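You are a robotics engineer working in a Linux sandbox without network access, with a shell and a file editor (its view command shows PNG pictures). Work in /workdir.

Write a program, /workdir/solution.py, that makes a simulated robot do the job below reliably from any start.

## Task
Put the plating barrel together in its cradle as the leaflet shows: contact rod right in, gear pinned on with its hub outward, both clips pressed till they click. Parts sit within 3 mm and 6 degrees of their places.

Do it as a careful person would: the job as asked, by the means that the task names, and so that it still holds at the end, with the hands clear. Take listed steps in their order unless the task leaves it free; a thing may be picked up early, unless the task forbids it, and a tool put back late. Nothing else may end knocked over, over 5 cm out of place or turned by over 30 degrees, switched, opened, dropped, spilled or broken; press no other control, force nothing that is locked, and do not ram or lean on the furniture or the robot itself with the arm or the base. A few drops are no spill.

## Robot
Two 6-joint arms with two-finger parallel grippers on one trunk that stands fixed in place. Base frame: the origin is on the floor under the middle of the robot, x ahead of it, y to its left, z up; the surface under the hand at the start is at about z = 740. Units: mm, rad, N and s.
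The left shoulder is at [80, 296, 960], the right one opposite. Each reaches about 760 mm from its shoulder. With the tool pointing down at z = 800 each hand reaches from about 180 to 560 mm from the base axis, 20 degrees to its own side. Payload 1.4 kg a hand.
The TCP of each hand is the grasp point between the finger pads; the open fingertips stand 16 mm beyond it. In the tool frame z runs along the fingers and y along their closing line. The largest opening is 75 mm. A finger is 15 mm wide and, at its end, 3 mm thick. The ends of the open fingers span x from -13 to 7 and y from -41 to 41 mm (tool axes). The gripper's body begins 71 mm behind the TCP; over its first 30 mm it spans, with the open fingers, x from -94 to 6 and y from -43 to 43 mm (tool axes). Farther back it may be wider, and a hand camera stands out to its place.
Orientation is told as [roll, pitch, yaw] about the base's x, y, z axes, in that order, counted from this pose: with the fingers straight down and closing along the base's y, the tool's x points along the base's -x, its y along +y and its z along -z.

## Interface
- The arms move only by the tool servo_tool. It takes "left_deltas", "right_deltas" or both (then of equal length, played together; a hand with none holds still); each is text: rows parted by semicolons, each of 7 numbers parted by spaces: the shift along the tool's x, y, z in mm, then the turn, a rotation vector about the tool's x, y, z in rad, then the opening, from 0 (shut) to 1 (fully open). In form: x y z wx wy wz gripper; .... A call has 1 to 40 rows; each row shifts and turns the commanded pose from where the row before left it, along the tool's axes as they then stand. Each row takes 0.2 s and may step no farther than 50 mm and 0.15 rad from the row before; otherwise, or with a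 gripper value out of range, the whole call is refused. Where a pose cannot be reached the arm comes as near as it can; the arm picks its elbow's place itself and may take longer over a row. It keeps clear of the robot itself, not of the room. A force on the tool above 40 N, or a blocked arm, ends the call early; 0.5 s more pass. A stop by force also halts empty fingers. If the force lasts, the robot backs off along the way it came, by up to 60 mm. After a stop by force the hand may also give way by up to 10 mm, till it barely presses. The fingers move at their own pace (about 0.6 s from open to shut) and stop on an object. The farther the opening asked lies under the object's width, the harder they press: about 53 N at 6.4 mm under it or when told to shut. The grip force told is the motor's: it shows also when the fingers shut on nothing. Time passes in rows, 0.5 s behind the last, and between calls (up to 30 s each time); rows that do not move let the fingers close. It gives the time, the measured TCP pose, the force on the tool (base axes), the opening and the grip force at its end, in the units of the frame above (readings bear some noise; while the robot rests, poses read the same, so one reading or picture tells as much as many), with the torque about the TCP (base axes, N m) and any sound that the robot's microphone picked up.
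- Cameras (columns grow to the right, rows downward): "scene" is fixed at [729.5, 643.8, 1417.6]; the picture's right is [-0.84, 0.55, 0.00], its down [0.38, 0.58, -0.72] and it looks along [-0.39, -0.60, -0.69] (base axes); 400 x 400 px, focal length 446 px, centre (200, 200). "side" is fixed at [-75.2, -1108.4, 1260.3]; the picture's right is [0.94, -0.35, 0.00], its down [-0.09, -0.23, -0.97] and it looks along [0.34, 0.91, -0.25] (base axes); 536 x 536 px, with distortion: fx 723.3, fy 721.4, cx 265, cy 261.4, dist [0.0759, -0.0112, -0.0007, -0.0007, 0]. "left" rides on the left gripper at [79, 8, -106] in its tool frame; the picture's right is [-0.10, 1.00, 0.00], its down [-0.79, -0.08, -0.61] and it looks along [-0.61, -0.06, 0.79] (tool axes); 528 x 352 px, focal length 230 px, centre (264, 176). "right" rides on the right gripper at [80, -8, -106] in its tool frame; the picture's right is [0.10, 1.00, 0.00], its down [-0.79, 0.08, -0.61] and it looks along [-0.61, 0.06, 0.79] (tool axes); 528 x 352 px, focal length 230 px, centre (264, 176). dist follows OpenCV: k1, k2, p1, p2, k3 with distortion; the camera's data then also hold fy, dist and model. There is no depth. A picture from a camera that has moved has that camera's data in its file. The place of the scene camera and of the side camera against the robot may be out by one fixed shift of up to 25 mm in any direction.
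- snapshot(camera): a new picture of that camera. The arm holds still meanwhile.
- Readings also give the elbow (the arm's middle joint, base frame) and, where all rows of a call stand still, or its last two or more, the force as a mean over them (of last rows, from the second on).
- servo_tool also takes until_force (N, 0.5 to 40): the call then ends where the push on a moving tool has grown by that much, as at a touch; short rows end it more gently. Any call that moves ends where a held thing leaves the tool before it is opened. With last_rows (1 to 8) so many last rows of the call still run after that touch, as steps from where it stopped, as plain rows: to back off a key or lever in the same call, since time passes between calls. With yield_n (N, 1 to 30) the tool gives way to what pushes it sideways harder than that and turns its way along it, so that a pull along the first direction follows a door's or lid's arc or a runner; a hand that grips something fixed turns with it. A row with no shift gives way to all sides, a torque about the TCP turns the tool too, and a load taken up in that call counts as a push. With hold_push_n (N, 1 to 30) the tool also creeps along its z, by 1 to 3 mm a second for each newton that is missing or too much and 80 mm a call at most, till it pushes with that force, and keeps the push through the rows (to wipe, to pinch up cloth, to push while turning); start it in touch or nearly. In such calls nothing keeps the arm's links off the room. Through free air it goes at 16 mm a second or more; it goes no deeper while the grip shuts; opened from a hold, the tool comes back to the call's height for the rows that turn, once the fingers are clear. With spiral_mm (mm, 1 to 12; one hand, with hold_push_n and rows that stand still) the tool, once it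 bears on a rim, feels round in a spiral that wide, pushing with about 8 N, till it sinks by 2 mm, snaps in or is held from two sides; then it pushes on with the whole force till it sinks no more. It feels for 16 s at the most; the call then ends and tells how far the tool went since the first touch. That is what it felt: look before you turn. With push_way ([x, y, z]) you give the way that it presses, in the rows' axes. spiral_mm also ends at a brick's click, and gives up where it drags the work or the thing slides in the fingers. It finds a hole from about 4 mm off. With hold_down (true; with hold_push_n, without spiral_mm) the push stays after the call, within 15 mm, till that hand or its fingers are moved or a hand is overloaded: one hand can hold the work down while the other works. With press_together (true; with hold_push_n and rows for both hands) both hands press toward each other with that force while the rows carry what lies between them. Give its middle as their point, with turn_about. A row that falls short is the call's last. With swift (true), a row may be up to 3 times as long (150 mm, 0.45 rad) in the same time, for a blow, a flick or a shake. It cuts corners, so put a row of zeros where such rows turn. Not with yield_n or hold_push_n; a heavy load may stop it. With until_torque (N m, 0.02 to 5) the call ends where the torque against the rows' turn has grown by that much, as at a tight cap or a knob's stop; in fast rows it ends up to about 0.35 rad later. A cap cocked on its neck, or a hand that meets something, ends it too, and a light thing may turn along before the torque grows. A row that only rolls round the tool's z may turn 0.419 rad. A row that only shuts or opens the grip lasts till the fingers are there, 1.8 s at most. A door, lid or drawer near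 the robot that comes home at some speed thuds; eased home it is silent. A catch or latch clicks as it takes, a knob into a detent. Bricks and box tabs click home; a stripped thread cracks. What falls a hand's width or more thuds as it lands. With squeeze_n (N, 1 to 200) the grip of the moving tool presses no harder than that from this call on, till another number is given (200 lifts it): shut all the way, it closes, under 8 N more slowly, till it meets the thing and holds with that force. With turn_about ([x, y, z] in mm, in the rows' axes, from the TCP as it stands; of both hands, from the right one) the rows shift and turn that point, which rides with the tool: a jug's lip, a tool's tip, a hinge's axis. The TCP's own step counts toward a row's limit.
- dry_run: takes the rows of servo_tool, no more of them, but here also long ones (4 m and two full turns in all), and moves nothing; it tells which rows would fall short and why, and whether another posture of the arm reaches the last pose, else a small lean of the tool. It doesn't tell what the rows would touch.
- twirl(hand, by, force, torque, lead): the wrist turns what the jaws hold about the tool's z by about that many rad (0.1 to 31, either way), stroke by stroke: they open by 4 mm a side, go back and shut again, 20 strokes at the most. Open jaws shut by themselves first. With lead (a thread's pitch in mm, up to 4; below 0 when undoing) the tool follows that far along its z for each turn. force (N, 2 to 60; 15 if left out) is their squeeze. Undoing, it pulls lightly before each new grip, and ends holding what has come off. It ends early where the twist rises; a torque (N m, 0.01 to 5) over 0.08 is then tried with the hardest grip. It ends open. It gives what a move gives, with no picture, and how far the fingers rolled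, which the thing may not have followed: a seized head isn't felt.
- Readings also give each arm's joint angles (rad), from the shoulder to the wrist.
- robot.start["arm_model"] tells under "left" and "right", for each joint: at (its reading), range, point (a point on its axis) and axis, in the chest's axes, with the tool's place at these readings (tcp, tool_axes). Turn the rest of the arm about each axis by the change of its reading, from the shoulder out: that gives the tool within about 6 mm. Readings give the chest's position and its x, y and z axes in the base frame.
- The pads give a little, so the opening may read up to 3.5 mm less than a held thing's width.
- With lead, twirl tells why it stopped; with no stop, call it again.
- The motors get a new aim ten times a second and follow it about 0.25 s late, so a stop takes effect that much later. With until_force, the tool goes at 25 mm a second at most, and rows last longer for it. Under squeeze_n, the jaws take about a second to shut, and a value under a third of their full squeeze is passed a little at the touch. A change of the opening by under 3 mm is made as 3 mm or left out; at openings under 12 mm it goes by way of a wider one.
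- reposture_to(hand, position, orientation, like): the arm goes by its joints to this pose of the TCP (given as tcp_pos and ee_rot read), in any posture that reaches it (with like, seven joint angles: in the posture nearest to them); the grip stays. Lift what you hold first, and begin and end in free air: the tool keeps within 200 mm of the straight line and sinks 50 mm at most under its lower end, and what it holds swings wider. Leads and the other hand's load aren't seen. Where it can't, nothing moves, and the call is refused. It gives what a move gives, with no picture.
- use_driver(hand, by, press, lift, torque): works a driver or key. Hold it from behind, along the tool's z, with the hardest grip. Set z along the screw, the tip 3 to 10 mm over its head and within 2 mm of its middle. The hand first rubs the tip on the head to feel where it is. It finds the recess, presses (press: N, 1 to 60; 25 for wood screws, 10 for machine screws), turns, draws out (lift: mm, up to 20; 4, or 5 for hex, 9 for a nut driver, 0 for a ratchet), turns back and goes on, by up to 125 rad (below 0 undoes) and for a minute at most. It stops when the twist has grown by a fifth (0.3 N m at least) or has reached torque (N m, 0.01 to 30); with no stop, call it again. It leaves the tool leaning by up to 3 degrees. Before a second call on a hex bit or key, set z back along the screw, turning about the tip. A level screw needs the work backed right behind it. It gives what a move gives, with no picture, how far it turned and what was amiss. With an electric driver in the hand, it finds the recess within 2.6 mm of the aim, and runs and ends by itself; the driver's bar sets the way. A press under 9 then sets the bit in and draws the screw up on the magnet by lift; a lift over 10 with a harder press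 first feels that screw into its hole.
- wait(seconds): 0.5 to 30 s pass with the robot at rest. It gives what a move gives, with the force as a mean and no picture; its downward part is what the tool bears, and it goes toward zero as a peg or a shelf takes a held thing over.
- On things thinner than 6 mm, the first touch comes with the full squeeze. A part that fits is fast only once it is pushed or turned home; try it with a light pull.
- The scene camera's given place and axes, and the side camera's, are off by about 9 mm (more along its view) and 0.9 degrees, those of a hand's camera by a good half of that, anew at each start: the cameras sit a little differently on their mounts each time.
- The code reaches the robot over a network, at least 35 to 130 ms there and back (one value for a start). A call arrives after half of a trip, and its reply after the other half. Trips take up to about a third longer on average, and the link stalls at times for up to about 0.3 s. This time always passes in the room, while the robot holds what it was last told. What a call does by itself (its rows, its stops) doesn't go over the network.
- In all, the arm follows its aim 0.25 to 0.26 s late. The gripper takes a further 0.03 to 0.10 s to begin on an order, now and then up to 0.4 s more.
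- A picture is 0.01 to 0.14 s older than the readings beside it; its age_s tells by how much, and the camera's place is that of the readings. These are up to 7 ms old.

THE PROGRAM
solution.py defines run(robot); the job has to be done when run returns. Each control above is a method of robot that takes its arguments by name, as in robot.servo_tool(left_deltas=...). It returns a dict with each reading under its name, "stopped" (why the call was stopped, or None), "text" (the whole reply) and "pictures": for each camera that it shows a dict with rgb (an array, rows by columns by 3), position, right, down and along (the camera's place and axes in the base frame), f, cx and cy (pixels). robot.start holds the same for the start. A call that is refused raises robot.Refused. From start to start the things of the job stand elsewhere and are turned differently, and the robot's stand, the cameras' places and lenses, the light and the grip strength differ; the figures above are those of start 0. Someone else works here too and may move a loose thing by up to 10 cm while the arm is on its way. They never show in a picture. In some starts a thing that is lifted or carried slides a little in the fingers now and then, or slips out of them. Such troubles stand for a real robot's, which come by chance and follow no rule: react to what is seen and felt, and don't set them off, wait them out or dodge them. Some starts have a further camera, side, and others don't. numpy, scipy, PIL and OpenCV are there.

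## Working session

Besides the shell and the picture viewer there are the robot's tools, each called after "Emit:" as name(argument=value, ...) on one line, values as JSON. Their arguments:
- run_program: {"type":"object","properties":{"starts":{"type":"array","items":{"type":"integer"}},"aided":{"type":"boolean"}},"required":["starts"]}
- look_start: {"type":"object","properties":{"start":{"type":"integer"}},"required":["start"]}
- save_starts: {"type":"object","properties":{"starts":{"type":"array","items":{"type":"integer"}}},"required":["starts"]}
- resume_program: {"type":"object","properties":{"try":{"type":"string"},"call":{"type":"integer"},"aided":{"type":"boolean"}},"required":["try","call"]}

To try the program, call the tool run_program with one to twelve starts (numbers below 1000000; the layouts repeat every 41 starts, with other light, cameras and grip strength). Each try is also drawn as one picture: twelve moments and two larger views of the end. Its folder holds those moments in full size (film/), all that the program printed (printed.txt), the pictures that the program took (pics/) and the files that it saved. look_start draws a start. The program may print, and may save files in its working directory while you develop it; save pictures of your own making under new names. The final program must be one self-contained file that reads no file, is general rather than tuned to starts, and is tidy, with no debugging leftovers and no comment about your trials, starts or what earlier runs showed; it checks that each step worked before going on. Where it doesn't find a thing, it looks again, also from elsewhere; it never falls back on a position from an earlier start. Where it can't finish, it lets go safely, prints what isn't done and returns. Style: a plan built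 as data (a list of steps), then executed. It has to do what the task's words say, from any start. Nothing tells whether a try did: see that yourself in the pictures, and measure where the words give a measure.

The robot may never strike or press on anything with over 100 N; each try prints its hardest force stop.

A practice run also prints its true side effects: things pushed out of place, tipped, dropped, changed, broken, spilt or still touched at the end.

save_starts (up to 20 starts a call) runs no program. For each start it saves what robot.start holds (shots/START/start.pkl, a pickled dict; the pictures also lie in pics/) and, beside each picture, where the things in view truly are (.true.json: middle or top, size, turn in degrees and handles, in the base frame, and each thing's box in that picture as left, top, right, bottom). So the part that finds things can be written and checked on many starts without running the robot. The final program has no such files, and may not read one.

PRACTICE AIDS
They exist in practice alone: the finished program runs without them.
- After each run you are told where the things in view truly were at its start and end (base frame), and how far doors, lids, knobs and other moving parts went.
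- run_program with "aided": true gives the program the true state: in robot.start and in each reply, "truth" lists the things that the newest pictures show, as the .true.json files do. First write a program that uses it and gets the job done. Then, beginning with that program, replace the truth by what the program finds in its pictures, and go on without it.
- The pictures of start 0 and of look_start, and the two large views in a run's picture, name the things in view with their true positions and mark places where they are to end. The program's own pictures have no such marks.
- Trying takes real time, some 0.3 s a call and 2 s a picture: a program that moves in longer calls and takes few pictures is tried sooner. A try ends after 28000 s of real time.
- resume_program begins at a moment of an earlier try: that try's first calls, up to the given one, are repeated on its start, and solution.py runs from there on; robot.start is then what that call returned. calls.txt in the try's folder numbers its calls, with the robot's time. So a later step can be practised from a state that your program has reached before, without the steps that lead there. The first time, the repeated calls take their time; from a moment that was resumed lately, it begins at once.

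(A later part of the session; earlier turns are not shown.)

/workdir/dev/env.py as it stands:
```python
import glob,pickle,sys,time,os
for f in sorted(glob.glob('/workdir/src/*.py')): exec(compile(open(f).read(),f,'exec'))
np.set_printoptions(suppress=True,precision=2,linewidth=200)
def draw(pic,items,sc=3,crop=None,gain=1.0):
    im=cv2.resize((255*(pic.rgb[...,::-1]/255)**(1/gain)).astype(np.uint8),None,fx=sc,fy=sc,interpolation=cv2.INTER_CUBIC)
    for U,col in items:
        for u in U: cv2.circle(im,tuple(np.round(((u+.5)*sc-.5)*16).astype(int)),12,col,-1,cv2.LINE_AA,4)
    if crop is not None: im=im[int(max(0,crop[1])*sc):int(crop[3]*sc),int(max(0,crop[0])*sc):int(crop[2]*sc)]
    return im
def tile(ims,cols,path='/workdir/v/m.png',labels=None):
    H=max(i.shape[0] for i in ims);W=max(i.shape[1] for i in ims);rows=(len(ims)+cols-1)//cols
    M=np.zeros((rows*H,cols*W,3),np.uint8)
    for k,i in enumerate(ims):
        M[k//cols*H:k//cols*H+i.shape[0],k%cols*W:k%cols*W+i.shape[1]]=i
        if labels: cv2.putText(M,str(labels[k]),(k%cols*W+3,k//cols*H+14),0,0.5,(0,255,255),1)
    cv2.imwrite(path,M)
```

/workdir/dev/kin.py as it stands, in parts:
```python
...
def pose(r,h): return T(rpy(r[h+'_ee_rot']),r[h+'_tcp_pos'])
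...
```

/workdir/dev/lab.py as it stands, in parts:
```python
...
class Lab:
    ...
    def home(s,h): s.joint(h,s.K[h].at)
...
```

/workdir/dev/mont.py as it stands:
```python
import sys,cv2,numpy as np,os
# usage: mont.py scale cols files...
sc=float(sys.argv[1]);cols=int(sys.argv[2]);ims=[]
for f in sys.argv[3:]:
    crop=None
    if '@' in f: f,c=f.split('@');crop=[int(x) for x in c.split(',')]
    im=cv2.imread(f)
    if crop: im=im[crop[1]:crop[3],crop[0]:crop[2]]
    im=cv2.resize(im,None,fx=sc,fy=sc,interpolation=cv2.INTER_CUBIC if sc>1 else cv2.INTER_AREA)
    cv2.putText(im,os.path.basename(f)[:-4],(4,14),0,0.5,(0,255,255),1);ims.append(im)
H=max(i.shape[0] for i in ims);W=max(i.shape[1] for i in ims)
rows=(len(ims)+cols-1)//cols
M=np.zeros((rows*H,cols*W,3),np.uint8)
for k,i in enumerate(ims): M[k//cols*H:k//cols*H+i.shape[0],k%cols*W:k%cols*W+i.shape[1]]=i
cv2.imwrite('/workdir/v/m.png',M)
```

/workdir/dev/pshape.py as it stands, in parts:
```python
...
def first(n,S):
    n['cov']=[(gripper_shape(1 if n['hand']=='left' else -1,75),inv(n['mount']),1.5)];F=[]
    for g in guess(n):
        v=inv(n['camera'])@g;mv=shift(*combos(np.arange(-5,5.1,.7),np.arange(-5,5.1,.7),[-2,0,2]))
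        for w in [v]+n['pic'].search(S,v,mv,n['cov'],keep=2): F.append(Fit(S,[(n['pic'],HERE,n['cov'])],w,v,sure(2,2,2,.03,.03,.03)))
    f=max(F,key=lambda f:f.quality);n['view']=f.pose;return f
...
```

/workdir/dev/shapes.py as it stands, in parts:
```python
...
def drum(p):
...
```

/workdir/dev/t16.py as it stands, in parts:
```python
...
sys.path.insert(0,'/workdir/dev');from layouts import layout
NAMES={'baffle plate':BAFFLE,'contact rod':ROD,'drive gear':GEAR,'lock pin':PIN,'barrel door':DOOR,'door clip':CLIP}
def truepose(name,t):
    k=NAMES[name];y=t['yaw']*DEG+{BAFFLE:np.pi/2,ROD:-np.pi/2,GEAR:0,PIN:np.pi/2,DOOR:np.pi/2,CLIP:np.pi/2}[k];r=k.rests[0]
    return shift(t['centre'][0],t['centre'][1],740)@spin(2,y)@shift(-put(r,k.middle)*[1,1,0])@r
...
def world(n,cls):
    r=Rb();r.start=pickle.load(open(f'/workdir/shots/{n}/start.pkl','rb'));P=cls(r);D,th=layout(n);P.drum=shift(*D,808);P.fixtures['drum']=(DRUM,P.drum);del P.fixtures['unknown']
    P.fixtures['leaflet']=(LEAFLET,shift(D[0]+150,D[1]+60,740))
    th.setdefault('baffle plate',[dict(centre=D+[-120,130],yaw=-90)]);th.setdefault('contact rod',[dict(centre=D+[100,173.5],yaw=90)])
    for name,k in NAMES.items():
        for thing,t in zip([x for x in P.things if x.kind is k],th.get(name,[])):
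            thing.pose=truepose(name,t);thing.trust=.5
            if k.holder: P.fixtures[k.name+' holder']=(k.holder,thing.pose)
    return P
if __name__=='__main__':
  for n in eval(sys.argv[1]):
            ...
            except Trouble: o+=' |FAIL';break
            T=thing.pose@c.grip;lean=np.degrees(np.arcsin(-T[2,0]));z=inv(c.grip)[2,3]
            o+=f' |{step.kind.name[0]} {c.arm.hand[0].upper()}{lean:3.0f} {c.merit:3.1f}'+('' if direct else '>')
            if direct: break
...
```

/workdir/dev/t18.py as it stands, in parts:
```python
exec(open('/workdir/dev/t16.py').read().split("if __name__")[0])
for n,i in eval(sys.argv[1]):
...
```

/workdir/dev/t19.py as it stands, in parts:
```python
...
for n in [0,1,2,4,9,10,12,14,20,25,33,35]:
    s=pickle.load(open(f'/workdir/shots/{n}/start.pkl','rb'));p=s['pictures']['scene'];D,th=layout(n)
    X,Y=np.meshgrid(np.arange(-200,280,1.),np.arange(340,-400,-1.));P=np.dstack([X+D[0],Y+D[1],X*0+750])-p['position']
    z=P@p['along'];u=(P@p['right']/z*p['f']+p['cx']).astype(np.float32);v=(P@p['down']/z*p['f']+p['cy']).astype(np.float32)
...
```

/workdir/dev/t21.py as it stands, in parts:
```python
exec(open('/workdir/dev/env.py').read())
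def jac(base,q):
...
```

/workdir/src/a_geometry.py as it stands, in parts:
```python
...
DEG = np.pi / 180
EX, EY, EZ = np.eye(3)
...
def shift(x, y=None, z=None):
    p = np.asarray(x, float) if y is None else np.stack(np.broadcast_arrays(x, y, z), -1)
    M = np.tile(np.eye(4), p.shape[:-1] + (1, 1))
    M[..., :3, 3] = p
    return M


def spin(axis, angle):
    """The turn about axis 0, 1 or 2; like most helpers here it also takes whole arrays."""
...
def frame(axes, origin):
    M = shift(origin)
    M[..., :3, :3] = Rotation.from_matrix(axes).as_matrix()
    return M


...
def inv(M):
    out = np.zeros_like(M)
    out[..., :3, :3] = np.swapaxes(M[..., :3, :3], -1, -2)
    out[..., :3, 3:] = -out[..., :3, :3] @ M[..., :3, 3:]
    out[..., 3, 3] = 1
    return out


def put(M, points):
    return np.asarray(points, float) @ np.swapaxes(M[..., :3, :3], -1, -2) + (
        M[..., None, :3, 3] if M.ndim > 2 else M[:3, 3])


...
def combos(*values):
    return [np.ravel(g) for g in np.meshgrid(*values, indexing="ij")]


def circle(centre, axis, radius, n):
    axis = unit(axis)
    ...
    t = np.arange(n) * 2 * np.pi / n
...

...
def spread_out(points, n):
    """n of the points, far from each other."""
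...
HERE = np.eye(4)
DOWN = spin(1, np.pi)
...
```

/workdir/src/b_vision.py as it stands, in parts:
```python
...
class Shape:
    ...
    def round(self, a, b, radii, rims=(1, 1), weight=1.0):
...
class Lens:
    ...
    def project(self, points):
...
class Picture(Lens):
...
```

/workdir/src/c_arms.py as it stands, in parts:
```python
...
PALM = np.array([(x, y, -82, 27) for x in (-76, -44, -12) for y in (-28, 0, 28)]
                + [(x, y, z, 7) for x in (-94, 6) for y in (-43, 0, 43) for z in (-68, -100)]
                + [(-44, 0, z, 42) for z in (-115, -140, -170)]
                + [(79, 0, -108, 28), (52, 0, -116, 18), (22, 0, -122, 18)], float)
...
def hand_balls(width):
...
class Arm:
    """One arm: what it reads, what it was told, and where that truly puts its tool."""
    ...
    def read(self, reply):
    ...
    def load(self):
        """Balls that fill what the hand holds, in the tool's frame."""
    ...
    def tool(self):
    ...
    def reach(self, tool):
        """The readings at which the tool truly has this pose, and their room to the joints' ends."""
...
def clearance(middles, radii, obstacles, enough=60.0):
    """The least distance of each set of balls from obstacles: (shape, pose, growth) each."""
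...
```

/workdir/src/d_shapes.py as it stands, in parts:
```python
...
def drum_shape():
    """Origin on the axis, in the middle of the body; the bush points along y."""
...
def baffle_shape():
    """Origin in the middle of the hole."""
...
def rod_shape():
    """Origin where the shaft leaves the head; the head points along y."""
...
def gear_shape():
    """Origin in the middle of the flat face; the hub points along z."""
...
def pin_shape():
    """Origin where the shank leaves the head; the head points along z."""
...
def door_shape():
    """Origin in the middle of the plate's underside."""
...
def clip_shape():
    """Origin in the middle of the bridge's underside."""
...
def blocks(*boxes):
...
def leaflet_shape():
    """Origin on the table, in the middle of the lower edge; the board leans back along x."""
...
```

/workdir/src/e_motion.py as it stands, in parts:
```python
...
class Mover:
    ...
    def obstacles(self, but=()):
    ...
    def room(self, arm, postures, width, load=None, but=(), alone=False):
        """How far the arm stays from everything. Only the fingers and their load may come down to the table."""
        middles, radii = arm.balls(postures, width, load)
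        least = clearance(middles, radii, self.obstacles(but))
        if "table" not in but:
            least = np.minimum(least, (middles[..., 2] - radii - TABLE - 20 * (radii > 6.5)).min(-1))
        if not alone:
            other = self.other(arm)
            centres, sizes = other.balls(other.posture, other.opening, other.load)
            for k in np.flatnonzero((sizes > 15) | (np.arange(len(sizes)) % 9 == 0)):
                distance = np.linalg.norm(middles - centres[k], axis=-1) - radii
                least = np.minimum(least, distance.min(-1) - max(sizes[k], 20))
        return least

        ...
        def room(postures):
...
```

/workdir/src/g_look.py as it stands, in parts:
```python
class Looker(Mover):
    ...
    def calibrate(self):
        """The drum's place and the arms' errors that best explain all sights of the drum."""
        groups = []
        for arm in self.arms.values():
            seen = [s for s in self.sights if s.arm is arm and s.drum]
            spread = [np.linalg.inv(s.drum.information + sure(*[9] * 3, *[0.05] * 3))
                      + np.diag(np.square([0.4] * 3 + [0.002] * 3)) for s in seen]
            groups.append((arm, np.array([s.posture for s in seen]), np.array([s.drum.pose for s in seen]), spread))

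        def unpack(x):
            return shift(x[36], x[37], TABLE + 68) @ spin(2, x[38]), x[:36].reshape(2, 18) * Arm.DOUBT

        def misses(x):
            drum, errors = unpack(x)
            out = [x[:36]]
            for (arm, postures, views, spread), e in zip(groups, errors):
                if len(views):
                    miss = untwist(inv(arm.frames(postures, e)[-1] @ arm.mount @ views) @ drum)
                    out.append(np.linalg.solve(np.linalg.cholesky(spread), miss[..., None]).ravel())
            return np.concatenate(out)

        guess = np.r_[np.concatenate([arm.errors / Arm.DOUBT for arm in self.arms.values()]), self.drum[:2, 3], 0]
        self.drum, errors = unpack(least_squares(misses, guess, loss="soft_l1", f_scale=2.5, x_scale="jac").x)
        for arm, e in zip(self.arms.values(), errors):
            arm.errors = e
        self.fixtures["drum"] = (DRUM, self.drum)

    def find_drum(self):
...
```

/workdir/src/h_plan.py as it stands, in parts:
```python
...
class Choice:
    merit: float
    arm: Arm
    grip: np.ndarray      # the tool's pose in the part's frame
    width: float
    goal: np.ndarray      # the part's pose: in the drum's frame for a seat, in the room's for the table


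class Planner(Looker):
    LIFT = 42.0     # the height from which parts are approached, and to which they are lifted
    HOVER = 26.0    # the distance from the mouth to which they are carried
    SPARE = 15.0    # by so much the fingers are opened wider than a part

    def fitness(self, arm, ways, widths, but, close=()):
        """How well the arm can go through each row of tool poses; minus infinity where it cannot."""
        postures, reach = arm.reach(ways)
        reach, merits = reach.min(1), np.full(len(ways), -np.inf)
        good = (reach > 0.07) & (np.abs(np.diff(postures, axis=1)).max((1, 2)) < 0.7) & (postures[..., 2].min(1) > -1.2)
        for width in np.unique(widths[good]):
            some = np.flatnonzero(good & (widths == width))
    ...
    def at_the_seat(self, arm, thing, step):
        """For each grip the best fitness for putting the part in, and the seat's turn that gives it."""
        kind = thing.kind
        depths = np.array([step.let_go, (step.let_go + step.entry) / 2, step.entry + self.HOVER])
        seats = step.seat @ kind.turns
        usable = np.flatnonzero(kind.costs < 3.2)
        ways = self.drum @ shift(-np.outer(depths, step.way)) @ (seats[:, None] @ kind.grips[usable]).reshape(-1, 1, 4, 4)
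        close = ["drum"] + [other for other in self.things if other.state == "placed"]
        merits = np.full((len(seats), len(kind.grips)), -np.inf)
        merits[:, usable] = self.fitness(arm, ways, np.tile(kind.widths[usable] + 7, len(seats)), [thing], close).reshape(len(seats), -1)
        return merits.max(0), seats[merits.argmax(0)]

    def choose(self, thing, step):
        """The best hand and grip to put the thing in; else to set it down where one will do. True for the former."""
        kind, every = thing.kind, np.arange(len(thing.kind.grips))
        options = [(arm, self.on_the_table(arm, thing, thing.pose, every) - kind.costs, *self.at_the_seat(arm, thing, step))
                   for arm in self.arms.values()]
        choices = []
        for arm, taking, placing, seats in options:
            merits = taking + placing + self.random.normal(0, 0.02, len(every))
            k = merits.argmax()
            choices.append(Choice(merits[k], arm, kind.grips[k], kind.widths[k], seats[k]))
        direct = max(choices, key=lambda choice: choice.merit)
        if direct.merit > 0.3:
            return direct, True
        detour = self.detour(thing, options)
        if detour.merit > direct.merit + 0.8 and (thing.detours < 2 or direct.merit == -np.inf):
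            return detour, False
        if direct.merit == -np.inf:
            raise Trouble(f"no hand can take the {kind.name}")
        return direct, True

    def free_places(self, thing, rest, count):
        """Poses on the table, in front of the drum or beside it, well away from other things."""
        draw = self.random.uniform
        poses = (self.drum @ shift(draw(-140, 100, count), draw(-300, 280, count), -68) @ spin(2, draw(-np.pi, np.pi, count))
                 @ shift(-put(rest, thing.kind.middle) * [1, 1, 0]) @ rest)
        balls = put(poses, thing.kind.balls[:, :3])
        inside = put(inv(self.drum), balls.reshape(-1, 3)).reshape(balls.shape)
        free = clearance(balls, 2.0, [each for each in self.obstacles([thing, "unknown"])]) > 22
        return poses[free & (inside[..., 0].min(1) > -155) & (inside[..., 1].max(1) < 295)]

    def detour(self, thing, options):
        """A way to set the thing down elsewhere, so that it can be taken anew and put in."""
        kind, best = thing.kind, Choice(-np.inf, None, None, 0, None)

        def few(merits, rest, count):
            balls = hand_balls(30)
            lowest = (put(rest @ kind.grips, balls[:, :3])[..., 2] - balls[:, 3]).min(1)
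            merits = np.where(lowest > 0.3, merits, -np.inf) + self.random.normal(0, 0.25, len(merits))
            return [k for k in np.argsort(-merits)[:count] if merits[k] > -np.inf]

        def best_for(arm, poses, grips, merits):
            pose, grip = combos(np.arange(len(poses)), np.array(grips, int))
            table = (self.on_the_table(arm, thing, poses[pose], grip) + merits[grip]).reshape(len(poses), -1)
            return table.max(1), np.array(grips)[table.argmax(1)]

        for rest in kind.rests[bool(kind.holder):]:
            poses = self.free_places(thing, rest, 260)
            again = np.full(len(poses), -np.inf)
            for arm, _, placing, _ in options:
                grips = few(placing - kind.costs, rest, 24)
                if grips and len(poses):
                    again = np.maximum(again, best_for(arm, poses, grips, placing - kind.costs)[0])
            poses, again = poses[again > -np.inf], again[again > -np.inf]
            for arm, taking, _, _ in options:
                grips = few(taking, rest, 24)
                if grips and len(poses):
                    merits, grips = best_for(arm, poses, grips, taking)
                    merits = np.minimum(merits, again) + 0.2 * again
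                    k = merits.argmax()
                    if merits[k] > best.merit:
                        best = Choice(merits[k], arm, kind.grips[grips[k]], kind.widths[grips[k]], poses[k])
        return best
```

```bash
cd /workdir && cat > src/d_things.py <<'E'


# ---------------------------------------------------------------- the parts and the plan

TABLE = 740.0
DRUM, LEAFLET = drum_shape(), leaflet_shape()
JIG = blocks(((84, 116), (-216, -184), (-68, -41)), ((-74, 74), (-13, 13), (-68, -60)))  # pin stand, cradle's lugs
PAD_SPOTS = ((-2, 4), (-1, 8), (2, 11), (-3, 11), (3, 13.5), (-3, 13.5), (6, 15.5))


@dataclass(eq=False)
class Pinch:
    """A way to take a part between the pads, told in the part's frame."""

    point: tuple
    closing: np.ndarray
    way: np.ndarray        # where the fingers point when the hand is upright
    width: float
    leans: tuple = (12,)   # the best leans of the hand toward its camera's side, in degrees
    cost: float = 0.0
    short: float = 0.0     # how far before the seat the fingers have to let go; infinite if it won't do for seating


class Kind:
    """A kind of part.

    painted: its solids that show the tint. turns: the turns that leave it as it is.
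    rests: how it can lie on the table, the usual way first. holder: what it stands in when it rests that way.
    tip: the point that enters first. heel: (point, opening) where fingertips can push it home.
    """

    def __init__(self, name, shape, tint, painted, turns, rests, pinches, tip, heel, holder=None):
        self.name, self.shape, self.tint, self.turns, self.rests = name, shape, tint, turns, rests
        self.tip, self.heel, self.holder = np.array(tip, float), heel, holder
        draw = np.random.default_rng(0).dirichlet
        inside = [draw([0.6 / len(hull) ** 0.5] * len(hull), 300) @ hull for hull in shape.hulls]
        self.size = np.ptp(np.vstack(shape.hulls), axis=0).max()
        self.middle = (np.vstack(shape.hulls).min(0) + np.vstack(shape.hulls).max(0)) / 2
        self.marks = spread_out(np.vstack([0.85 * inside[k] + 0.15 * shape.hulls[k].mean(0) for k in painted]), 30)
        self.balls = np.c_[spread_out(np.vstack(shape.hulls + inside), 40), np.full(40, 2.0)]
        rows = []
        for pinch, sign, lean, (x, z) in itertools.product(pinches, (1, -1), range(-84, 85, 6), PAD_SPOTS):
            upright = frame(np.c_[np.cross(sign * pinch.closing, pinch.way), sign * pinch.closing, pinch.way], pinch.point)
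            leaning = min(1.5, *(abs(lean - best) / 25 + 0.3 * rank for rank, best in enumerate(pinch.leans)))
            rows.append((upright @ spin(1, -lean * DEG) @ shift(-x, 0, -z), pinch.width, pinch.short,
                         pinch.cost + leaning + z / 10 + abs(x - lean / 12) / 30 + (z > 15)))
        grips, widths, shorts, costs = map(np.array, zip(*rows))
        balls = np.array([hand_balls(width + 1.5) for width in widths])
        free = clearance(put(grips, balls[..., :3]), balls[..., 3], [(shape, HERE, 0)]) > 0.1
        self.grips, self.widths, self.shorts, self.costs = grips[free], widths[free], shorts[free], costs[free]


def turns_about(axis, n):
    return spin(axis, np.arange(n) * 2 * np.pi / n)


BAFFLE = Kind(
    "baffle", baffle_shape(), "blue", [0], turns_about(2, 2),
    rests=[shift(0, 0, 45.5), shift(0, 0, 2) @ spin(0, 90 * DEG)],
    pinches=[Pinch((0, 0, 33), EY, -EZ, 3.5), Pinch((0, 0, 35), EX, -EZ, 41, cost=0.9, short=24)],
    tip=(0, 0, -40.4), heel=((0, 0, 40.4), 0),
    holder=blocks(((-27, 27), (3, 16), (-45.5, -17)), ((-27, 27), (-16, -3), (-45.5, -17))))
ROD = Kind(
    "contact rod", rod_shape(), "yellow", [0], turns_about(1, 4),
    rests=[shift(0, 0, 15), shift(0, 0, 9) @ spin(0, 3 * DEG)],
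    pinches=[Pinch((0, 17, 0), EX, -EZ, 18, (30,))] + [
        Pinch((0, -20, 0), roll[:3, 0], -roll[:3, 2], 6, (24,), cost=0.8, short=42)
        for roll in spin(1, np.array([-36, -26, -14, 14, 26, 36]) * DEG)],
    tip=(0, -137, 0), heel=((0, 30, 0), 0),
    holder=blocks(((-13, 13), (-113, 27), (-15, -9)), ((-13, 13), (-96, -86), (-9, -3))))
GEAR = Kind(
    "gear", gear_shape(), "yellow", [0, 1], turns_about(2, 4),
    rests=[HERE, shift(0, 0, 18) @ spin(0, np.pi)],
    pinches=[Pinch((0, 0, 14), turn[:3, 0], -EZ, 26, (40, -33)) for turn in turns_about(2, 24)[:12]],
    tip=(0, 0, 0), heel=((0, 0, 18), 16))
PIN = Kind(
    "pin", pin_shape(), "green", [0], turns_about(2, 24),
    rests=[shift(0, 0, 6.4) @ spin(1, 90 * DEG)],
    pinches=[Pinch((0, 0, 11), EY, EX, 13, (33,)), Pinch((0, 0, -1.6), EZ, EX, 41.3, cost=0.5, short=np.inf)],
    tip=(0, 0, -22.3), heel=((0, 0, 19), 0))
DOOR = Kind(
    "door", door_shape(), "cream", [0], turns_about(2, 2),
    rests=[shift(0, 0, 6), shift(0, 0, 16.5) @ spin(1, 140 * DEG)],
    pinches=[Pinch((0, 0, 13), EX, -EZ, 12), Pinch((0, 0, 13), EY, -EZ, 30, cost=0.4)],
    tip=(0, 0, -6), heel=((0, 0, 20), 0))
CLIP = Kind(
    "clip", clip_shape(), "red", [0, 1, 2, 3], turns_about(2, 2),
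    rests=[shift(0, 0, 13.4), shift(0, 0, 7) @ spin(0, 90 * DEG), shift(0, 0, 17.5) @ spin(0, np.pi)],
    pinches=[Pinch((0, 0, 11), EX, -EZ, 16), Pinch((0, 0, 11), EY, -EZ, 14, cost=0.3)],
    tip=(0, 0, -13.4), heel=((0, 0, 17.5), 0))
KINDS = (GEAR, BAFFLE, DOOR, ROD, PIN, CLIP)


@dataclass(eq=False)
class Step:
    """One part to be put in. Seat and way are told in the drum's frame, depths back from the seat."""

    name: str
    kind: Kind
    seat: np.ndarray
    way: np.ndarray
    entry: float           # the depth at which the tip meets the mouth
    push: float = 4.0      # how far the command may run ahead of the part at the seat
    clicks: bool = False


PLAN = [
    Step("baffle into its slot", BAFFLE, shift(0, 0, 3), -EZ, entry=89.4),
    Step("contact rod right in", ROD, shift(0, 95, 0), -EY, entry=137, push=7),
    Step("gear onto the shaft, hub outward", GEAR, shift(0, -85, 0) @ spin(0, 90 * DEG), EY, entry=34),
    Step("pin through the shaft", PIN, shift(0, -111.5, 6), -EZ, entry=22.3, push=3),
    Step("door onto the collar", DOOR, shift(0, 0, 52), -EZ, entry=6, push=3),
    Step("clip at the gear's end", CLIP, shift(0, -46.6, 56), -EZ, entry=13.4, push=12, clicks=True),
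    Step("clip at the rod's end", CLIP, shift(0, 46.6, 56), -EZ, entry=13.4, push=12, clicks=True),
]


@dataclass(eq=False)
class Thing:
    """One part in the room, as it was last seen."""

    kind: Kind
    pose: np.ndarray = None
    trust: float = 0.0
    state: str = "loose"   # or "held", or "placed"
    sight: object = None
    moved: bool = False
    detours: int = 0

    @property
    def middle(self):
        return put(self.pose, self.kind.middle)
E
python - <<'E'
import re
def sub(f,a,b,n=1):
    s=open(f).read();assert a in s,(f,a);open(f,'w').write(s.replace(a,b))
sub('src/e_motion.py','- TABLE - 20 * (radii > 6.5)','- TABLE - 8 * (radii > 6.5)')
sub('src/g_look.py','''        self.fixtures["drum"] = (DRUM, self.drum)
''','''        self.fixtures.update(drum=(DRUM, self.drum), jig=(JIG, self.drum))
''')
sub('src/h_plan.py','SPARE = 15.0','SPARE = 11.0')
sub('src/h_plan.py','''    grip: np.ndarray      # the tool's pose in the part's frame
    width: float
''','''    grip: int             # the number of one of the part's grips
''')
sub('src/h_plan.py','''        depths = np.array([step.let_go, (step.let_go + step.entry) / 2, step.entry + self.HOVER])
        seats = step.seat @ kind.turns
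        usable = np.flatnonzero(kind.costs < 3.2)
        ways = self.drum @ shift(-np.outer(depths, step.way)) @ (seats[:, None] @ kind.grips[usable]).reshape(-1, 1, 4, 4)
''','''        seats = step.seat @ kind.turns
        usable = np.flatnonzero(np.isfinite(kind.shorts))
        depths = np.linspace(kind.shorts[usable], step.entry + self.HOVER, 3).T
        ways = self.drum @ shift(-depths[..., None] * step.way) @ (seats[:, None] @ kind.grips[usable])[:, :, None]
        ways = ways.reshape(-1, 3, 4, 4)
''')
sub('src/h_plan.py','Choice(merits[k], arm, kind.grips[k], kind.widths[k], seats[k])','Choice(merits[k], arm, k, seats[k])')
sub('src/h_plan.py','Choice(-np.inf, None, None, 0, None)','Choice(-np.inf, None, 0, None)')
sub('src/h_plan.py','Choice(merits[k], arm, kind.grips[grips[k]], kind.widths[grips[k]], poses[k])','Choice(merits[k], arm, grips[k], poses[k])')
sub('dev/t16.py','PIN:np.pi/2','PIN:-np.pi/2')
sub('dev/t16.py',"P.fixtures['drum']=(DRUM,P.drum)","P.fixtures.update(drum=(DRUM,P.drum),jig=(JIG,P.drum))")
sub('dev/t16.py',"shift(D[0]+150,D[1]+60,740)","shift(D[0]+max([140]+[t['centre'][0]-D[0]+25 for k in('lock pin','door clip','barrel door') for t in th.get(k,[]) if t['centre'][1]-D[1]>-200]),D[1]+20,740)")
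sub('dev/t16.py',"T=thing.pose@c.grip;lean=np.degrees(np.arcsin(-T[2,0]));z=inv(c.grip)[2,3]","T=thing.pose@step.kind.grips[c.grip];lean=np.degrees(np.arcsin(-T[2,0]))")
sub('dev/t16.py',"f' |{step.kind.name[0]} {c.arm.hand[0].upper()}{lean:3.0f} {c.merit:3.1f}'","f' |{step.kind.name[0]}{step.kind.widths[c.grip]:.0f} {c.arm.hand[0].upper()}{lean:3.0f} {c.merit:3.1f}'")
E
export OMP_NUM_THREADS=1 OPENBLAS_NUM_THREADS=1; (python dev/t16.py 'range(0,40,2)' > /tmp/a.txt & python dev/t16.py 'range(1,40,2)' > /tmp/b.txt; wait; sort -n /tmp/a.txt /tmp/b.txt)
```

```text
 0 495, 100 |b4 L 24 2.2 |c6 L 23 1.0 |g26 R-36 1.4 |p13 R 36 0.4> |p13 R-24 0.3 |d30 L 12 1.6 |c14 L 18 1.6 |c16 L 36 1.0 10s
 1 495, 100 |b4 L 24 2.2 |c6 L 23 1.0 |g26 R-36 1.5 |p13 R 30 1.2 |d12 L 12 1.8 |c14 R 36 0.8 |c14 R 12 2.2> |c16 L 12 1.8 9s
 2 445,   0 |b4 R 24 2.2 |c18 L 30 2.3 |g26 R 42 1.5 |p13 L 42 1.8> |p13 R 36 1.8 |d12 R 18 1.9 |c16 R 18 1.5 |c16 R 24 1.5 12s
 3 445, 100 |b4 L 12 2.2 |c18 L 18 2.1 |g26 R-36 1.1 |p13 R 36 1.7 |d12 L 12 2.1 |c16 R 30 1.4 |c16 L 12 1.8 9s
 4 445, -50 |b4 R 24 2.2 |c18 L 30 2.3 |g26 R 42 1.7 |p41 R 36 0.7> |p13 R 36 1.8 |d12 R 12 2.0 |c16 R 12 2.1 |c16 R 18 1.8 12s
 5 395,  50 |b4 L 12 2.3 |c18 L 30 2.1 |g26 R-36 1.5 |p41 R 42 -0.0> |p13 R 36 1.4 |d12 R 18 1.8 |c16 R 18 1.9 |c16 R 24 1.6 15s
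 6 395, 100 |b4 L 12 2.3 |c18 L 18 2.0 |g26 R-30 1.3 |p13 L 12 0.9> |p13 R 42 0.8 |d12 L  6 2.1 |c16 L 12 1.9 |c14 L 12 1.8 14s
 7 445,   0 |b4 R 24 2.2 |c18 L 30 2.3 |g26 R 48 1.5 |p13 R 24 0.9> |p13 R 36 1.8 |d12 R 18 1.9 |c16 R 12 1.9 |c16 R 24 1.5 13s
 8 445,  50 |b4 L 24 2.1 |c18 L 30 2.2 |g26 R-36 1.4 |p13 R-18 0.7> |p13 R 36 1.8 |d12 L 12 2.0 |c14 L 18 1.5 |c16 R 36 1.1 13s
 9 545,   0 |b41 R 60 -0.4 |c6 L 21 1.1 |g26 R 42 1.7 |FAIL |d30 R 36 0.7 |c16 R 24 0.8> |c14 R 30 1.1 |c14 R 42 0.4 8s
10 545, 100 |b4 L 30 2.0 |c6 L 21 1.0 |g26 R-36 1.4 |FAIL |d30 L 24 1.2 |c14 L 30 0.8 |c14 R 12 1.7> |c14 L 18 1.4 8s
11 445,   0 |b4 R 24 2.2 |c18 L 30 2.3 |g26 R 42 1.7 |p41 R  6 1.2> |p13 R 36 1.7 |d12 R 18 1.8 |c16 R 12 1.9 |c16 R 24 1.4 12s
12 395,   0 |b4 R 24 2.2 |c18 L 30 2.3 |g26 R 42 1.7 |p41 R  6 -0.9> |p13 R 36 1.8 |d12 L  6 2.0 |c14 R 12 1.8 |c16 R 18 1.8 13s
13 545, 100 |b4 L 30 2.0 |c6 L 21 1.0 |g26 R 42 1.3 |p13 R 30 1.6> |p13 R 36 1.4 |d30 L 24 1.2 |c14 R 24 1.3> |c14 L 30 1.1 |c16 R 12 1.7> |c14 L 18 1.4 11s
14 495, -50 |b4 R 24 2.2 |c6 L 23 1.0 |g26 R 48 1.5 |FAIL |d12 L 42 0.8 |c16 R 12 1.7 |c14 R 24 1.2 7s
15 495,  50 |b4 L 24 2.2 |c6 L 23 1.0 |g26 R 42 1.5 |p13 R 30 0.9 |d12 L 24 1.6 |c14 R 24 1.1 |c16 R 48 0.4 7s
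16 395,   0 |b4 R 24 2.2 |c18 L 30 2.3 |g26 R 42 1.7 |p13 R 30 1.7 |d12 L 12 2.1 |c14 R  6 1.5 |c16 R 18 1.8 9s
17 495,   0 |b4 L 30 1.9 |c6 L 23 1.0 |g26 R 42 1.7 |p41 R 42 0.5> |p13 R 36 1.8 |d12 L 30 1.3 |c16 R 24 1.5 |c14 R 36 0.8 9s
18 395,   0 |b4 R 24 2.2 |c18 L 30 2.3 |g26 R 42 1.6 |p13 R 36 1.7 |d12 L 24 1.6 |c16 R 18 1.7 |c16 R 18 1.8 9s
19 495,   0 |b4 L 30 1.9 |c6 L 23 1.0 |g26 R 42 1.8 |p13 R 30 1.5> |p13 R 30 1.3 |FAIL |c16 R 24 1.5 |c14 R 36 0.8 11s
20 595,  50 |b4 L 42 -0.8 |c6 L 21 0.7 |g26 R 42 1.7 |FAIL |d30 L 36 0.5 |c14 R 48 0.3 |c14 R 12 1.0> |c14 L 36 0.8 7s
21 395, 100 |b4 L 12 2.3 |c18 L 18 2.0 |g26 R-36 1.1 |p13 R-18 0.3 |d12 L 12 2.0 |c16 R 18 1.8 |c14 L -0 1.6 10s
22 445, 150 |b4 L 12 2.3 |c18 L 18 2.2 |g26 R-36 1.5 |FAIL |d12 L  6 2.1 |c16 L 18 1.7 |c14 L 24 1.3 9s
23 395,  50 |b4 L 12 2.3 |c18 L 30 2.1 |g26 R 42 1.4 |p41 L 12 1.6> |p13 R 36 1.8 |d12 L 24 1.6 |c14 R 12 1.8 |c16 R 24 1.6 14s
24 495,   0 |b4 L 30 1.9 |c6 L 23 1.0 |g26 R 42 1.8 |p41 R 18 0.7> |p13 R 36 1.8 |d12 R 30 1.2 |c16 R 24 1.5 |c14 R 36 0.8 10s
25 545,   0 |b41 R 60 -0.4 |c6 L 21 1.1 |g26 R 42 1.7 |FAIL |d30 R 36 0.7 |c14 R 30 1.0 |c14 R 42 0.5 7s
26 495,  50 |b4 L 24 2.2 |c6 L 23 1.0 |g26 R 42 1.5 |p13 R 30 1.6> |p13 R 36 1.7 |d12 L 24 1.6 |c16 R 36 1.1 |c16 R 48 0.4 10s
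27 395, 150 |b4 L 12 2.3 |c18 L 18 2.2 |g26 R-24 0.5 |p13 L 36 1.3 |d30 L  6 1.7 |c14 L 12 1.7 |c16 L 12 2.1 9s
28 495, 100 |b4 L 24 2.2 |c6 L 23 1.0 |g26 R-36 1.4 |FAIL |d12 L 12 1.8 |c14 L 30 0.9 |c16 L 42 0.6 7s
29 495,   0 |b4 L 30 1.9 |c6 L 23 1.0 |g26 R 42 1.7 |p13 R 36 1.7 |d12 R 30 1.3 |c16 R 24 1.5 |c14 R 36 0.8 7s
30 395, 150 |b4 L 12 2.3 |c18 L 18 2.2 |g26 R-36 1.4 |p13 R 36 1.7 |d12 L  6 2.1 |c14 L 12 1.8 |c16 L 30 1.4 9s
31 445, -50 |b4 R 24 2.2 |c18 L 30 2.3 |g26 R 42 1.7 |FAIL |d12 R 12 2.0 |c16 R 12 1.2 |c16 R 18 1.8 8s
32 495,  50 |b4 L 24 2.2 |c6 L 23 1.0 |g26 R 42 1.6 |p13 R 36 1.7 |d12 L 24 1.6 |c16 R 36 1.1 |c16 L 36 1.1 7s
33 495,   0 |b4 L 30 1.9 |c6 L 23 1.0 |g26 R 42 1.8 |p13 R 36 -0.4> |p13 R 30 1.7> |p13 R 36 1.7 |d12 L 30 1.2 |c16 R 24 1.5 |c14 R 36 0.8 13s
34 495,   0 |b4 L 30 1.9 |c6 L 23 1.0 |g26 R 42 1.7 |p13 R 30 1.9> |p13 R 36 1.8 |d12 L 30 1.3 |c16 R 24 1.5 |c14 R 36 0.8 9s
35 445,   0 |b4 R 24 2.2 |c18 L 30 2.3 |g26 R 42 1.7 |FAIL |d12 R 18 1.8 |c16 R 12 1.9 |c16 R 24 1.4 8s
36 545, 100 |b4 L 30 2.0 |c6 L 21 1.0 |g26 R-36 1.4 |p41 R 18 1.2> |p13 R 36 1.4 |FAIL |c14 R 48 0.3 |c14 L 18 1.4 8s
37 545,   0 |b41 R 60 -0.4 |c6 L 21 1.1 |g26 R 42 1.7 |p13 R 30 1.7> |p13 R 36 1.4 |d30 R 36 0.7 |c14 R 30 1.1 |c14 R 42 0.4 7s
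38 445,   0 |b4 R 24 2.2 |c18 L 30 2.3 |g26 R 42 1.6 |p13 R 30 2.0> |p13 R 36 1.7 |d12 L 18 1.8 |c16 R 18 1.7 |c16 R 24 1.4 11s
39 445,  50 |b4 L 24 2.1 |c18 L 30 2.2 |g26 R 42 1.7 |p13 R 24 1.0 |d12 L 12 2.1 |c14 R 18 1.5 |c16 R 36 1.1 8s
```

```bash
cd /workdir && cat > dev/sub.py <<'E'
def sub(f,a,b):
    s=open('/workdir/'+f).read();assert s.count(a)>=1,(f,a);open('/workdir/'+f,'w').write(s.replace(a,b))
E
python - <<'E'
exec(open('/workdir/dev/sub.py').read())
sub('src/d_things.py','''pinches=[Pinch((0, 0, 33), EY, -EZ, 3.5), Pinch((0, 0, 35), EX, -EZ, 41, cost=0.9, short=24)],''',
'''pinches=[Pinch((0, 0, 33), EY, -EZ, 3.5), Pinch((0, 0, 33), EY, -EZ, 3.5, (36,), cost=0.6, short=16),
             Pinch((0, 0, 35), EX, -EZ, 41, cost=0.9, short=24)],''')
sub('src/d_things.py','''Pinch((0, 0, -1.6), EZ, EX, 41.3, cost=0.5, short=np.inf)],''',
'''Pinch((0, 0, -1.6), EZ, EX, 41.3, cost=0.5, short=np.inf)] + [
        Pinch((0, 0, 10), spin(0, skew * DEG)[:3, 1], EX, width, cost=cost, short=np.inf)
        for skew, width, cost in ((20, 19, 0.6), (-20, 19, 0.6), (40, 23, 0.9), (-40, 23, 0.9))] + [
        Pinch((0, 0, -1), spin(0, skew * DEG)[:3, 1], EX, 42, cost=1.2, short=np.inf) for skew in (68, -68)],''')
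sub('src/d_things.py','''Pinch((0, 0, 13), EY, -EZ, 30, cost=0.4)],''','''Pinch((0, 0, 13), EY, -EZ, 30, cost=0.4)] + [
        Pinch((0, y, 2), EX, -EZ, 50, cost=0.8, short=np.inf) for y in (-48, 48)],''')
sub('src/h_plan.py','''        poses = (self.drum @ shift(draw(-140, 100, count), draw(-300, 280, count), -68) @ spin(2, draw(-np.pi, np.pi, count))
''','''        poses = (self.drum @ shift(draw(-140, 100, 3000), draw(-300, 280, 3000), -68) @ spin(2, draw(-np.pi, np.pi, 3000))
''')
sub('src/h_plan.py','''        free = clearance(balls, 2.0, [each for each in self.obstacles([thing, "unknown"])]) > 22
        return poses[free & (inside[..., 0].min(1) > -155) & (inside[..., 1].max(1) < 295)]''','''        free = clearance(balls, 2.0, self.obstacles([thing])) > 18
        return poses[free & (inside[..., 0].min(1) > -155) & (inside[..., 1].max(1) < 295)][:count]''')
sub('src/h_plan.py','self.free_places(thing, rest, 260)','self.free_places(thing, rest, 200)')
E
export OMP_NUM_THREADS=1 OPENBLAS_NUM_THREADS=1; (python dev/t16.py '[9,10,14,20,22,19,12]' > /tmp/a.txt & python dev/t16.py '[25,28,31,35,36,33,5]' > /tmp/b.txt; wait; sort -n /tmp/a.txt /tmp/b.txt)
```

```text
 5 395,  50 |b4 L 12 2.3 |c18 L 30 2.2 |g26 R-36 1.5 |p23 R 42 0.1> |p13 R 36 1.7 |d12 R 18 1.8 |c16 R 12 1.9 |c16 R 24 1.6 15s
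 9 545,   0 |b4 L 42 1.8 |c6 L 21 1.0 |g26 R 42 1.7 |p23 R 42 -0.1> |p13 R 36 1.7 |d30 R 36 0.7 |c16 R 24 0.8> |c14 R 30 1.0 |c14 R 42 0.4 14s
10 545, 100 |b4 L 36 2.0 |c6 L 21 1.0 |g26 R-36 1.5 |FAIL |d30 L 24 1.2 |c14 L 30 0.9 |c14 R 30 1.7> |c14 L 18 1.4 11s
12 395,   0 |b4 R 24 2.2 |c18 L 30 2.3 |g26 R 42 1.8 |p42 R  6 0.3> |p13 R 36 1.7 |d12 L  6 2.0 |c14 R 12 1.8 |c16 R 18 1.8 15s
14 495, -50 |b4 R 24 2.2 |c6 L 21 1.0 |g26 R 48 1.5 |p19 R 30 0.1> |p13 R 36 1.7 |d12 L 42 0.9 |c16 R 12 1.7 |c14 R 24 1.2 12s
19 495,   0 |b4 R 36 2.1 |c6 L 21 1.0 |g26 R 42 1.8 |p13 R 30 1.8> |p13 R 30 1.7 |d50 R 36 -0.3> |d12 R 30 1.2 |c16 R 24 1.5 |c14 R 36 0.9 15s
20 595,  50 |b4 L 42 1.7 |c6 L 21 0.7 |g26 R 42 1.7 |FAIL |d30 L 36 0.5 |c14 R 48 0.3 |c14 R 12 1.0> |c14 L 36 0.8 8s
22 445, 150 |b4 L 12 2.3 |c18 L 18 2.2 |g26 R-30 1.4 |p42 R 36 -2.5> |p13 L 36 1.7 |d12 L  6 2.1 |c16 L 18 1.7 |c14 L 24 1.3 15s
25 545,   0 |b4 L 42 1.8 |c6 L 21 1.0 |g26 R 42 1.7 |FAIL |d30 R 36 0.7 |c14 R 30 1.0 |c14 R 42 0.4 7s
28 495, 100 |b4 L 24 2.2 |c6 L 23 1.0 |g26 R-36 1.4 |FAIL |d12 L 12 1.8 |c14 L 30 1.0 |c16 L 42 0.6 8s
31 445, -50 |b4 R 24 2.2 |c18 L 30 2.3 |g26 R 42 1.7 |p23 R 12 1.2> |p13 R 36 1.7 |d12 R 12 2.0 |c16 R 12 1.2 |c16 R 18 1.8 14s
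33 495,   0 |b4 R 36 2.1 |c6 L 21 1.0 |g26 R 42 1.8 |p13 R 36 -0.1> |p13 R 30 1.7 |d12 L 30 1.3 |c16 R 24 1.5 |c14 R 36 0.8 11s
35 445,   0 |b4 R 24 2.2 |c18 L 30 2.3 |g26 R 42 1.7 |p19 R 24 0.2> |p13 R 36 1.7 |d12 R 18 1.9 |c16 R 12 2.0 |c16 R 24 1.5 14s
36 545, 100 |b4 L 36 2.0 |c6 L 21 1.0 |g26 R-36 1.5 |p41 R 18 1.2> |p13 R 36 1.3 |d30 R 12 1.5> |d30 L 24 1.2 |c14 R 48 0.3 |c14 L 18 1.4 11s
```

```bash
cd /workdir && cat > dev/t22.py <<'E'
exec(open('/workdir/dev/t16.py').read().split("if __name__")[0])
for n in eval(sys.argv[1]):
  for placed in(0,3):
    P=world(n,Planner)
    for step,thing in list(zip(PLAN,P.things))[:placed]: thing.pose=P.drum@step.seat;thing.state='placed'
    thing=P.things[3];c=put(thing.pose,np.array([0,0,10.]))
    h,l,r=combos(np.arange(0,360,10),np.arange(-42,61,6),np.arange(-40,41,10))
    T=shift(c)@spin(2,(h-180)*DEG)@DOWN@spin(1,-l*DEG)@spin(0,r*DEG);B=hand_balls(30)[len(PALM):]
    T=shift(0,0,741-(put(T,B[:,:3])[...,2]-B[:,3]).min(1))@T
    tip=put(T,np.array([[3,0,14.]]))[:,0];T=shift((c-tip)*[1,1,0])@T
    for arm in P.arms.values():
        q,re=arm.reach(T);ok=np.flatnonzero(re>0.03)
        if not len(ok): continue
        rm=P.room(arm,q[ok],30,but=[thing,'table'],alone=True);rt=P.room(arm,q[ok],30,but=[thing],alone=True)
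        good=ok[rt>0.3];o=np.argsort(-rm*(rt>.3))[:8]
        print(n,placed,arm.hand,'axis',np.degrees(np.arctan2(*thing.pose[[1,0],2])).round(),len(ok),len(good),(r[good]==0).sum(),[(int(h[ok[k]]),int(l[ok[k]]),int(r[ok[k]]),round(rm[k]),round(re[ok[k]],2)) for k in o if rt[k]>.3])
        print('    roll0',[(int(h[k]),int(l[k])) for k in good if r[k]==0][:14])
E
python dev/t22.py '[10,20,25,28,22]' | sed 's/np.float64//g'; python dev/mont.py 2 4 shots/{10,20,25,28}/pics/000_scene.png
```

```text
10 0 left axis 174.0 695 0 0 []
    roll0 []
10 0 right axis 174.0 676 10 0 [(170, 24, -40, 7, (0.26)), (160, 24, -40, 7, (0.49)), (160, 18, -40, 5, (0.3)), (140, 0, -40, 5, (0.3)), (170, 30, -30, 4, (0.36)), (180, 30, -30, 4, (0.16)), (150, 12, -40, 4, (0.35)), (160, 24, -30, 3, (0.26))]
    roll0 []
10 3 left axis 174.0 695 0 0 []
    roll0 []
10 3 right axis 174.0 676 5 0 [(170, 24, -40, 7, (0.26)), (160, 18, -40, 5, (0.3)), (180, 30, -30, 4, (0.16)), (160, 24, -40, 4, (0.49)), (170, 30, -30, 2, (0.36))]
    roll0 []
20 0 left axis -159.0 381 0 0 []
    roll0 []
20 0 right axis -159.0 969 35 0 [(140, 0, -30, 5, (0.08)), (210, 42, -30, 4, (0.17)), (130, -12, -30, 4, (0.05)), (310, 30, 30, 4, (0.32)), (180, 30, -40, 4, (0.45)), (180, 24, -40, 4, (0.15)), (140, 6, -30, 4, (0.32)), (120, 0, -30, 4, (0.55))]
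    roll0 []
20 3 left axis -159.0 381 0 0 []
    roll0 []
20 3 right axis -159.0 969 32 0 [(140, 0, -30, 5, (0.08)), (210, 42, -30, 4, (0.17)), (130, -12, -30, 4, (0.05)), (180, 30, -40, 4, (0.45)), (180, 24, -40, 4, (0.15)), (140, 6, -30, 4, (0.32)), (120, 0, -30, 4, (0.55)), (150, 0, -40, 4, (0.19))]
    roll0 []
25 0 left axis 87.0 297 0 0 []
    roll0 []
25 0 right axis 87.0 910 7 0 [(180, 30, -40, 7, (0.36)), (190, 36, -30, 4, (0.43)), (190, 30, -30, 3, (0.06)), (180, 36, -40, 3, (0.58)), (150, 0, -40, 3, (0.03)), (170, 30, -40, 1, (0.61)), (170, 36, -40, 0, (0.76))]
    roll0 []
25 3 left axis 87.0 297 0 0 []
    roll0 []
25 3 right axis 87.0 910 5 0 [(180, 30, -40, 7, (0.36)), (190, 36, -30, 4, (0.43)), (190, 30, -30, 3, (0.06)), (180, 36, -40, 1, (0.58)), (170, 30, -40, 1, (0.61))]
    roll0 []
28 0 right axis 127.0 155 7 0 [(90, -18, -40, 21, (0.18)), (90, -12, -40, 17, (0.14)), (90, -6, -40, 13, (0.08)), (80, -12, -40, 9, (0.07)), (80, -6, -40, 3, (0.12)), (120, 30, -40, 2, (0.07)), (270, 36, 40, 1, (0.17))]
    roll0 []
28 3 right axis 127.0 155 7 0 [(90, -18, -40, 21, (0.18)), (90, -12, -40, 17, (0.14)), (90, -6, -40, 13, (0.08)), (80, -12, -40, 9, (0.07)), (80, -6, -40, 3, (0.12)), (120, 30, -40, 2, (0.07)), (270, 36, 40, 1, (0.17))]
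    roll0 []
22 0 left axis 144.0 1750 40 28 [(90, 42, 10, 7, (0.09)), (70, 30, 0, 7, (0.09)), (100, 30, 10, 7, (0.18)), (250, -6, 0, 7, (0.09)), (70, 36, 0, 7, (0.05)), (260, -18, 0, 6, (0.39)), (80, 30, 0, 6, (0.36)), (260, -12, 0, 6, (0.36))]
    roll0 [(70, 12), (70, 18), (70, 24), (70, 30), (70, 36), (80, 12), (80, 18), (80, 24), (80, 30), (80, 36), (80, 42), (90, 12), (90, 18), (210, 12)]
22 0 right axis 144.0 1033 20 0 [(200, 24, -30, 12, (0.1)), (190, 24, -30, 11, (0.4)), (100, -12, -10, 10, (0.08)), (160, 0, -30, 9, (0.03)), (180, 18, -40, 9, (0.5)), (180, 24, -40, 7, (0.67)), (190, 24, -40, 7, (0.45)), (200, 24, -20, 7, (0.06))]
    roll0 []
22 3 left axis 144.0 1750 39 27 [(90, 42, 10, 10, (0.09)), (70, 30, 0, 7, (0.09)), (100, 30, 10, 7, (0.18)), (110, 42, 20, 7, (0.27)), (250, -6, 0, 7, (0.09)), (70, 36, 0, 7, (0.05)), (260, -18, 0, 6, (0.39)), (80, 30, 0, 6, (0.36))]
    roll0 [(70, 12), (70, 18), (70, 24), (70, 30), (70, 36), (80, 12), (80, 18), (80, 24), (80, 30), (80, 36), (80, 42), (90, 12), (90, 18), (220, 12)]
22 3 right axis 144.0 1033 15 0 [(200, 24, -30, 12, (0.1)), (190, 24, -30, 11, (0.4)), (180, 18, -40, 9, (0.5)), (190, 24, -40, 7, (0.45)), (180, 24, -40, 7, (0.67)), (200, 24, -20, 7, (0.06)), (210, 30, -20, 6, (0.28)), (100, -18, -10, 6, (0.08))]
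    roll0 []
```

View /workdir/v/m.png

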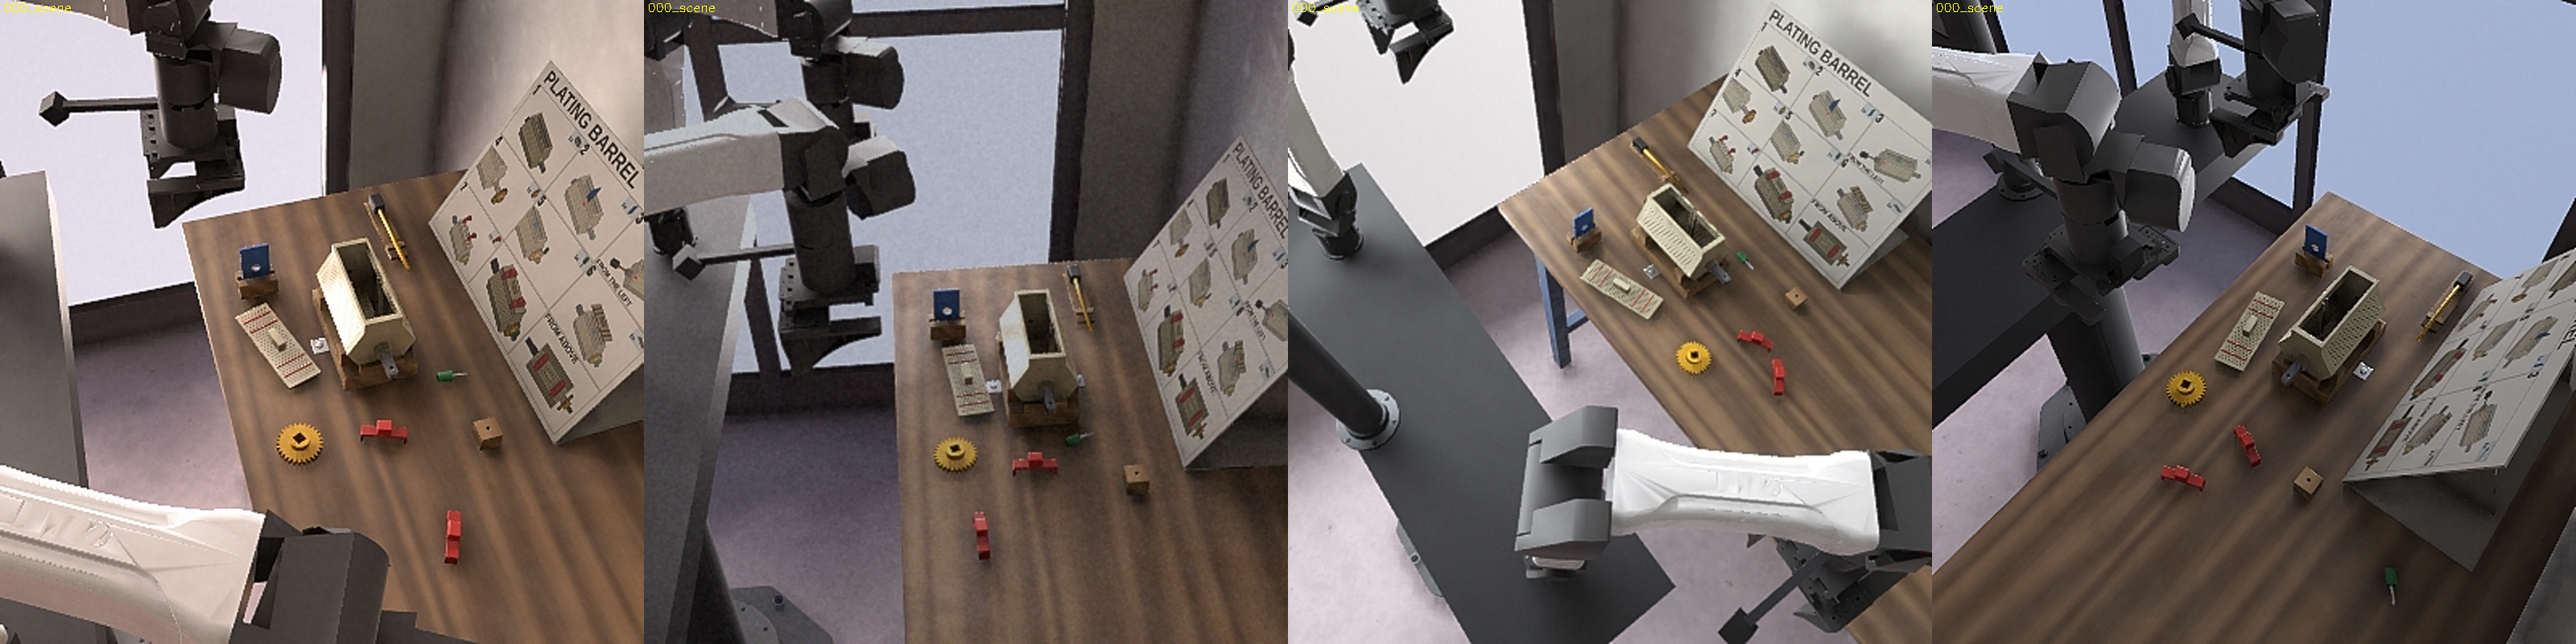

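```bash
cd /workdir && cat > dev/t23.py <<'E'
exec(open('/workdir/dev/env.py').read())
ims=[]
for n,cam,h in[(10,'scene','left'),(20,'scene','left'),(28,'scene','right'),(0,'scene','left'),(0,'side','right'),(2,'scene','left')]:
    s=pickle.load(open(f'/workdir/shots/{n}/start.pkl','rb'));p=s['pictures'][cam];a=Arm(h,s);C=frame(np.c_[p['right'],p['down'],p['along']],p['position']);L=Picture(p)
    M,R=a.balls(a.posture,75);V=put(inv(C),M);U=L.project(V);c=L.project(put(inv(C),put(a.tool(),np.array([0,0,-110.]))));d=put(inv(C),a.tool()[:3,3])[2];r=190*L.focal/d;sc=330/r
    im=cv2.resize((255*(L.rgb[...,::-1]/255)**.6).astype(np.uint8),None,fx=sc,fy=sc,interpolation=cv2.INTER_CUBIC)
    for u,v,rr in zip(U,V,R):
        if rr>15: cv2.circle(im,tuple(((u+.5)*sc).astype(int)),int(rr*L.focal/v[2]*sc),(0,255,0),1)
        else: cv2.circle(im,tuple(((u+.5)*sc).astype(int)),1,(0,0,255),-1)
    x,y=(c*sc).astype(int);ims.append(im[max(0,y-330):y+330,max(0,x-330):x+330])
tile(ims,3)
E
python dev/t23.py
```

```text
(no output)
```

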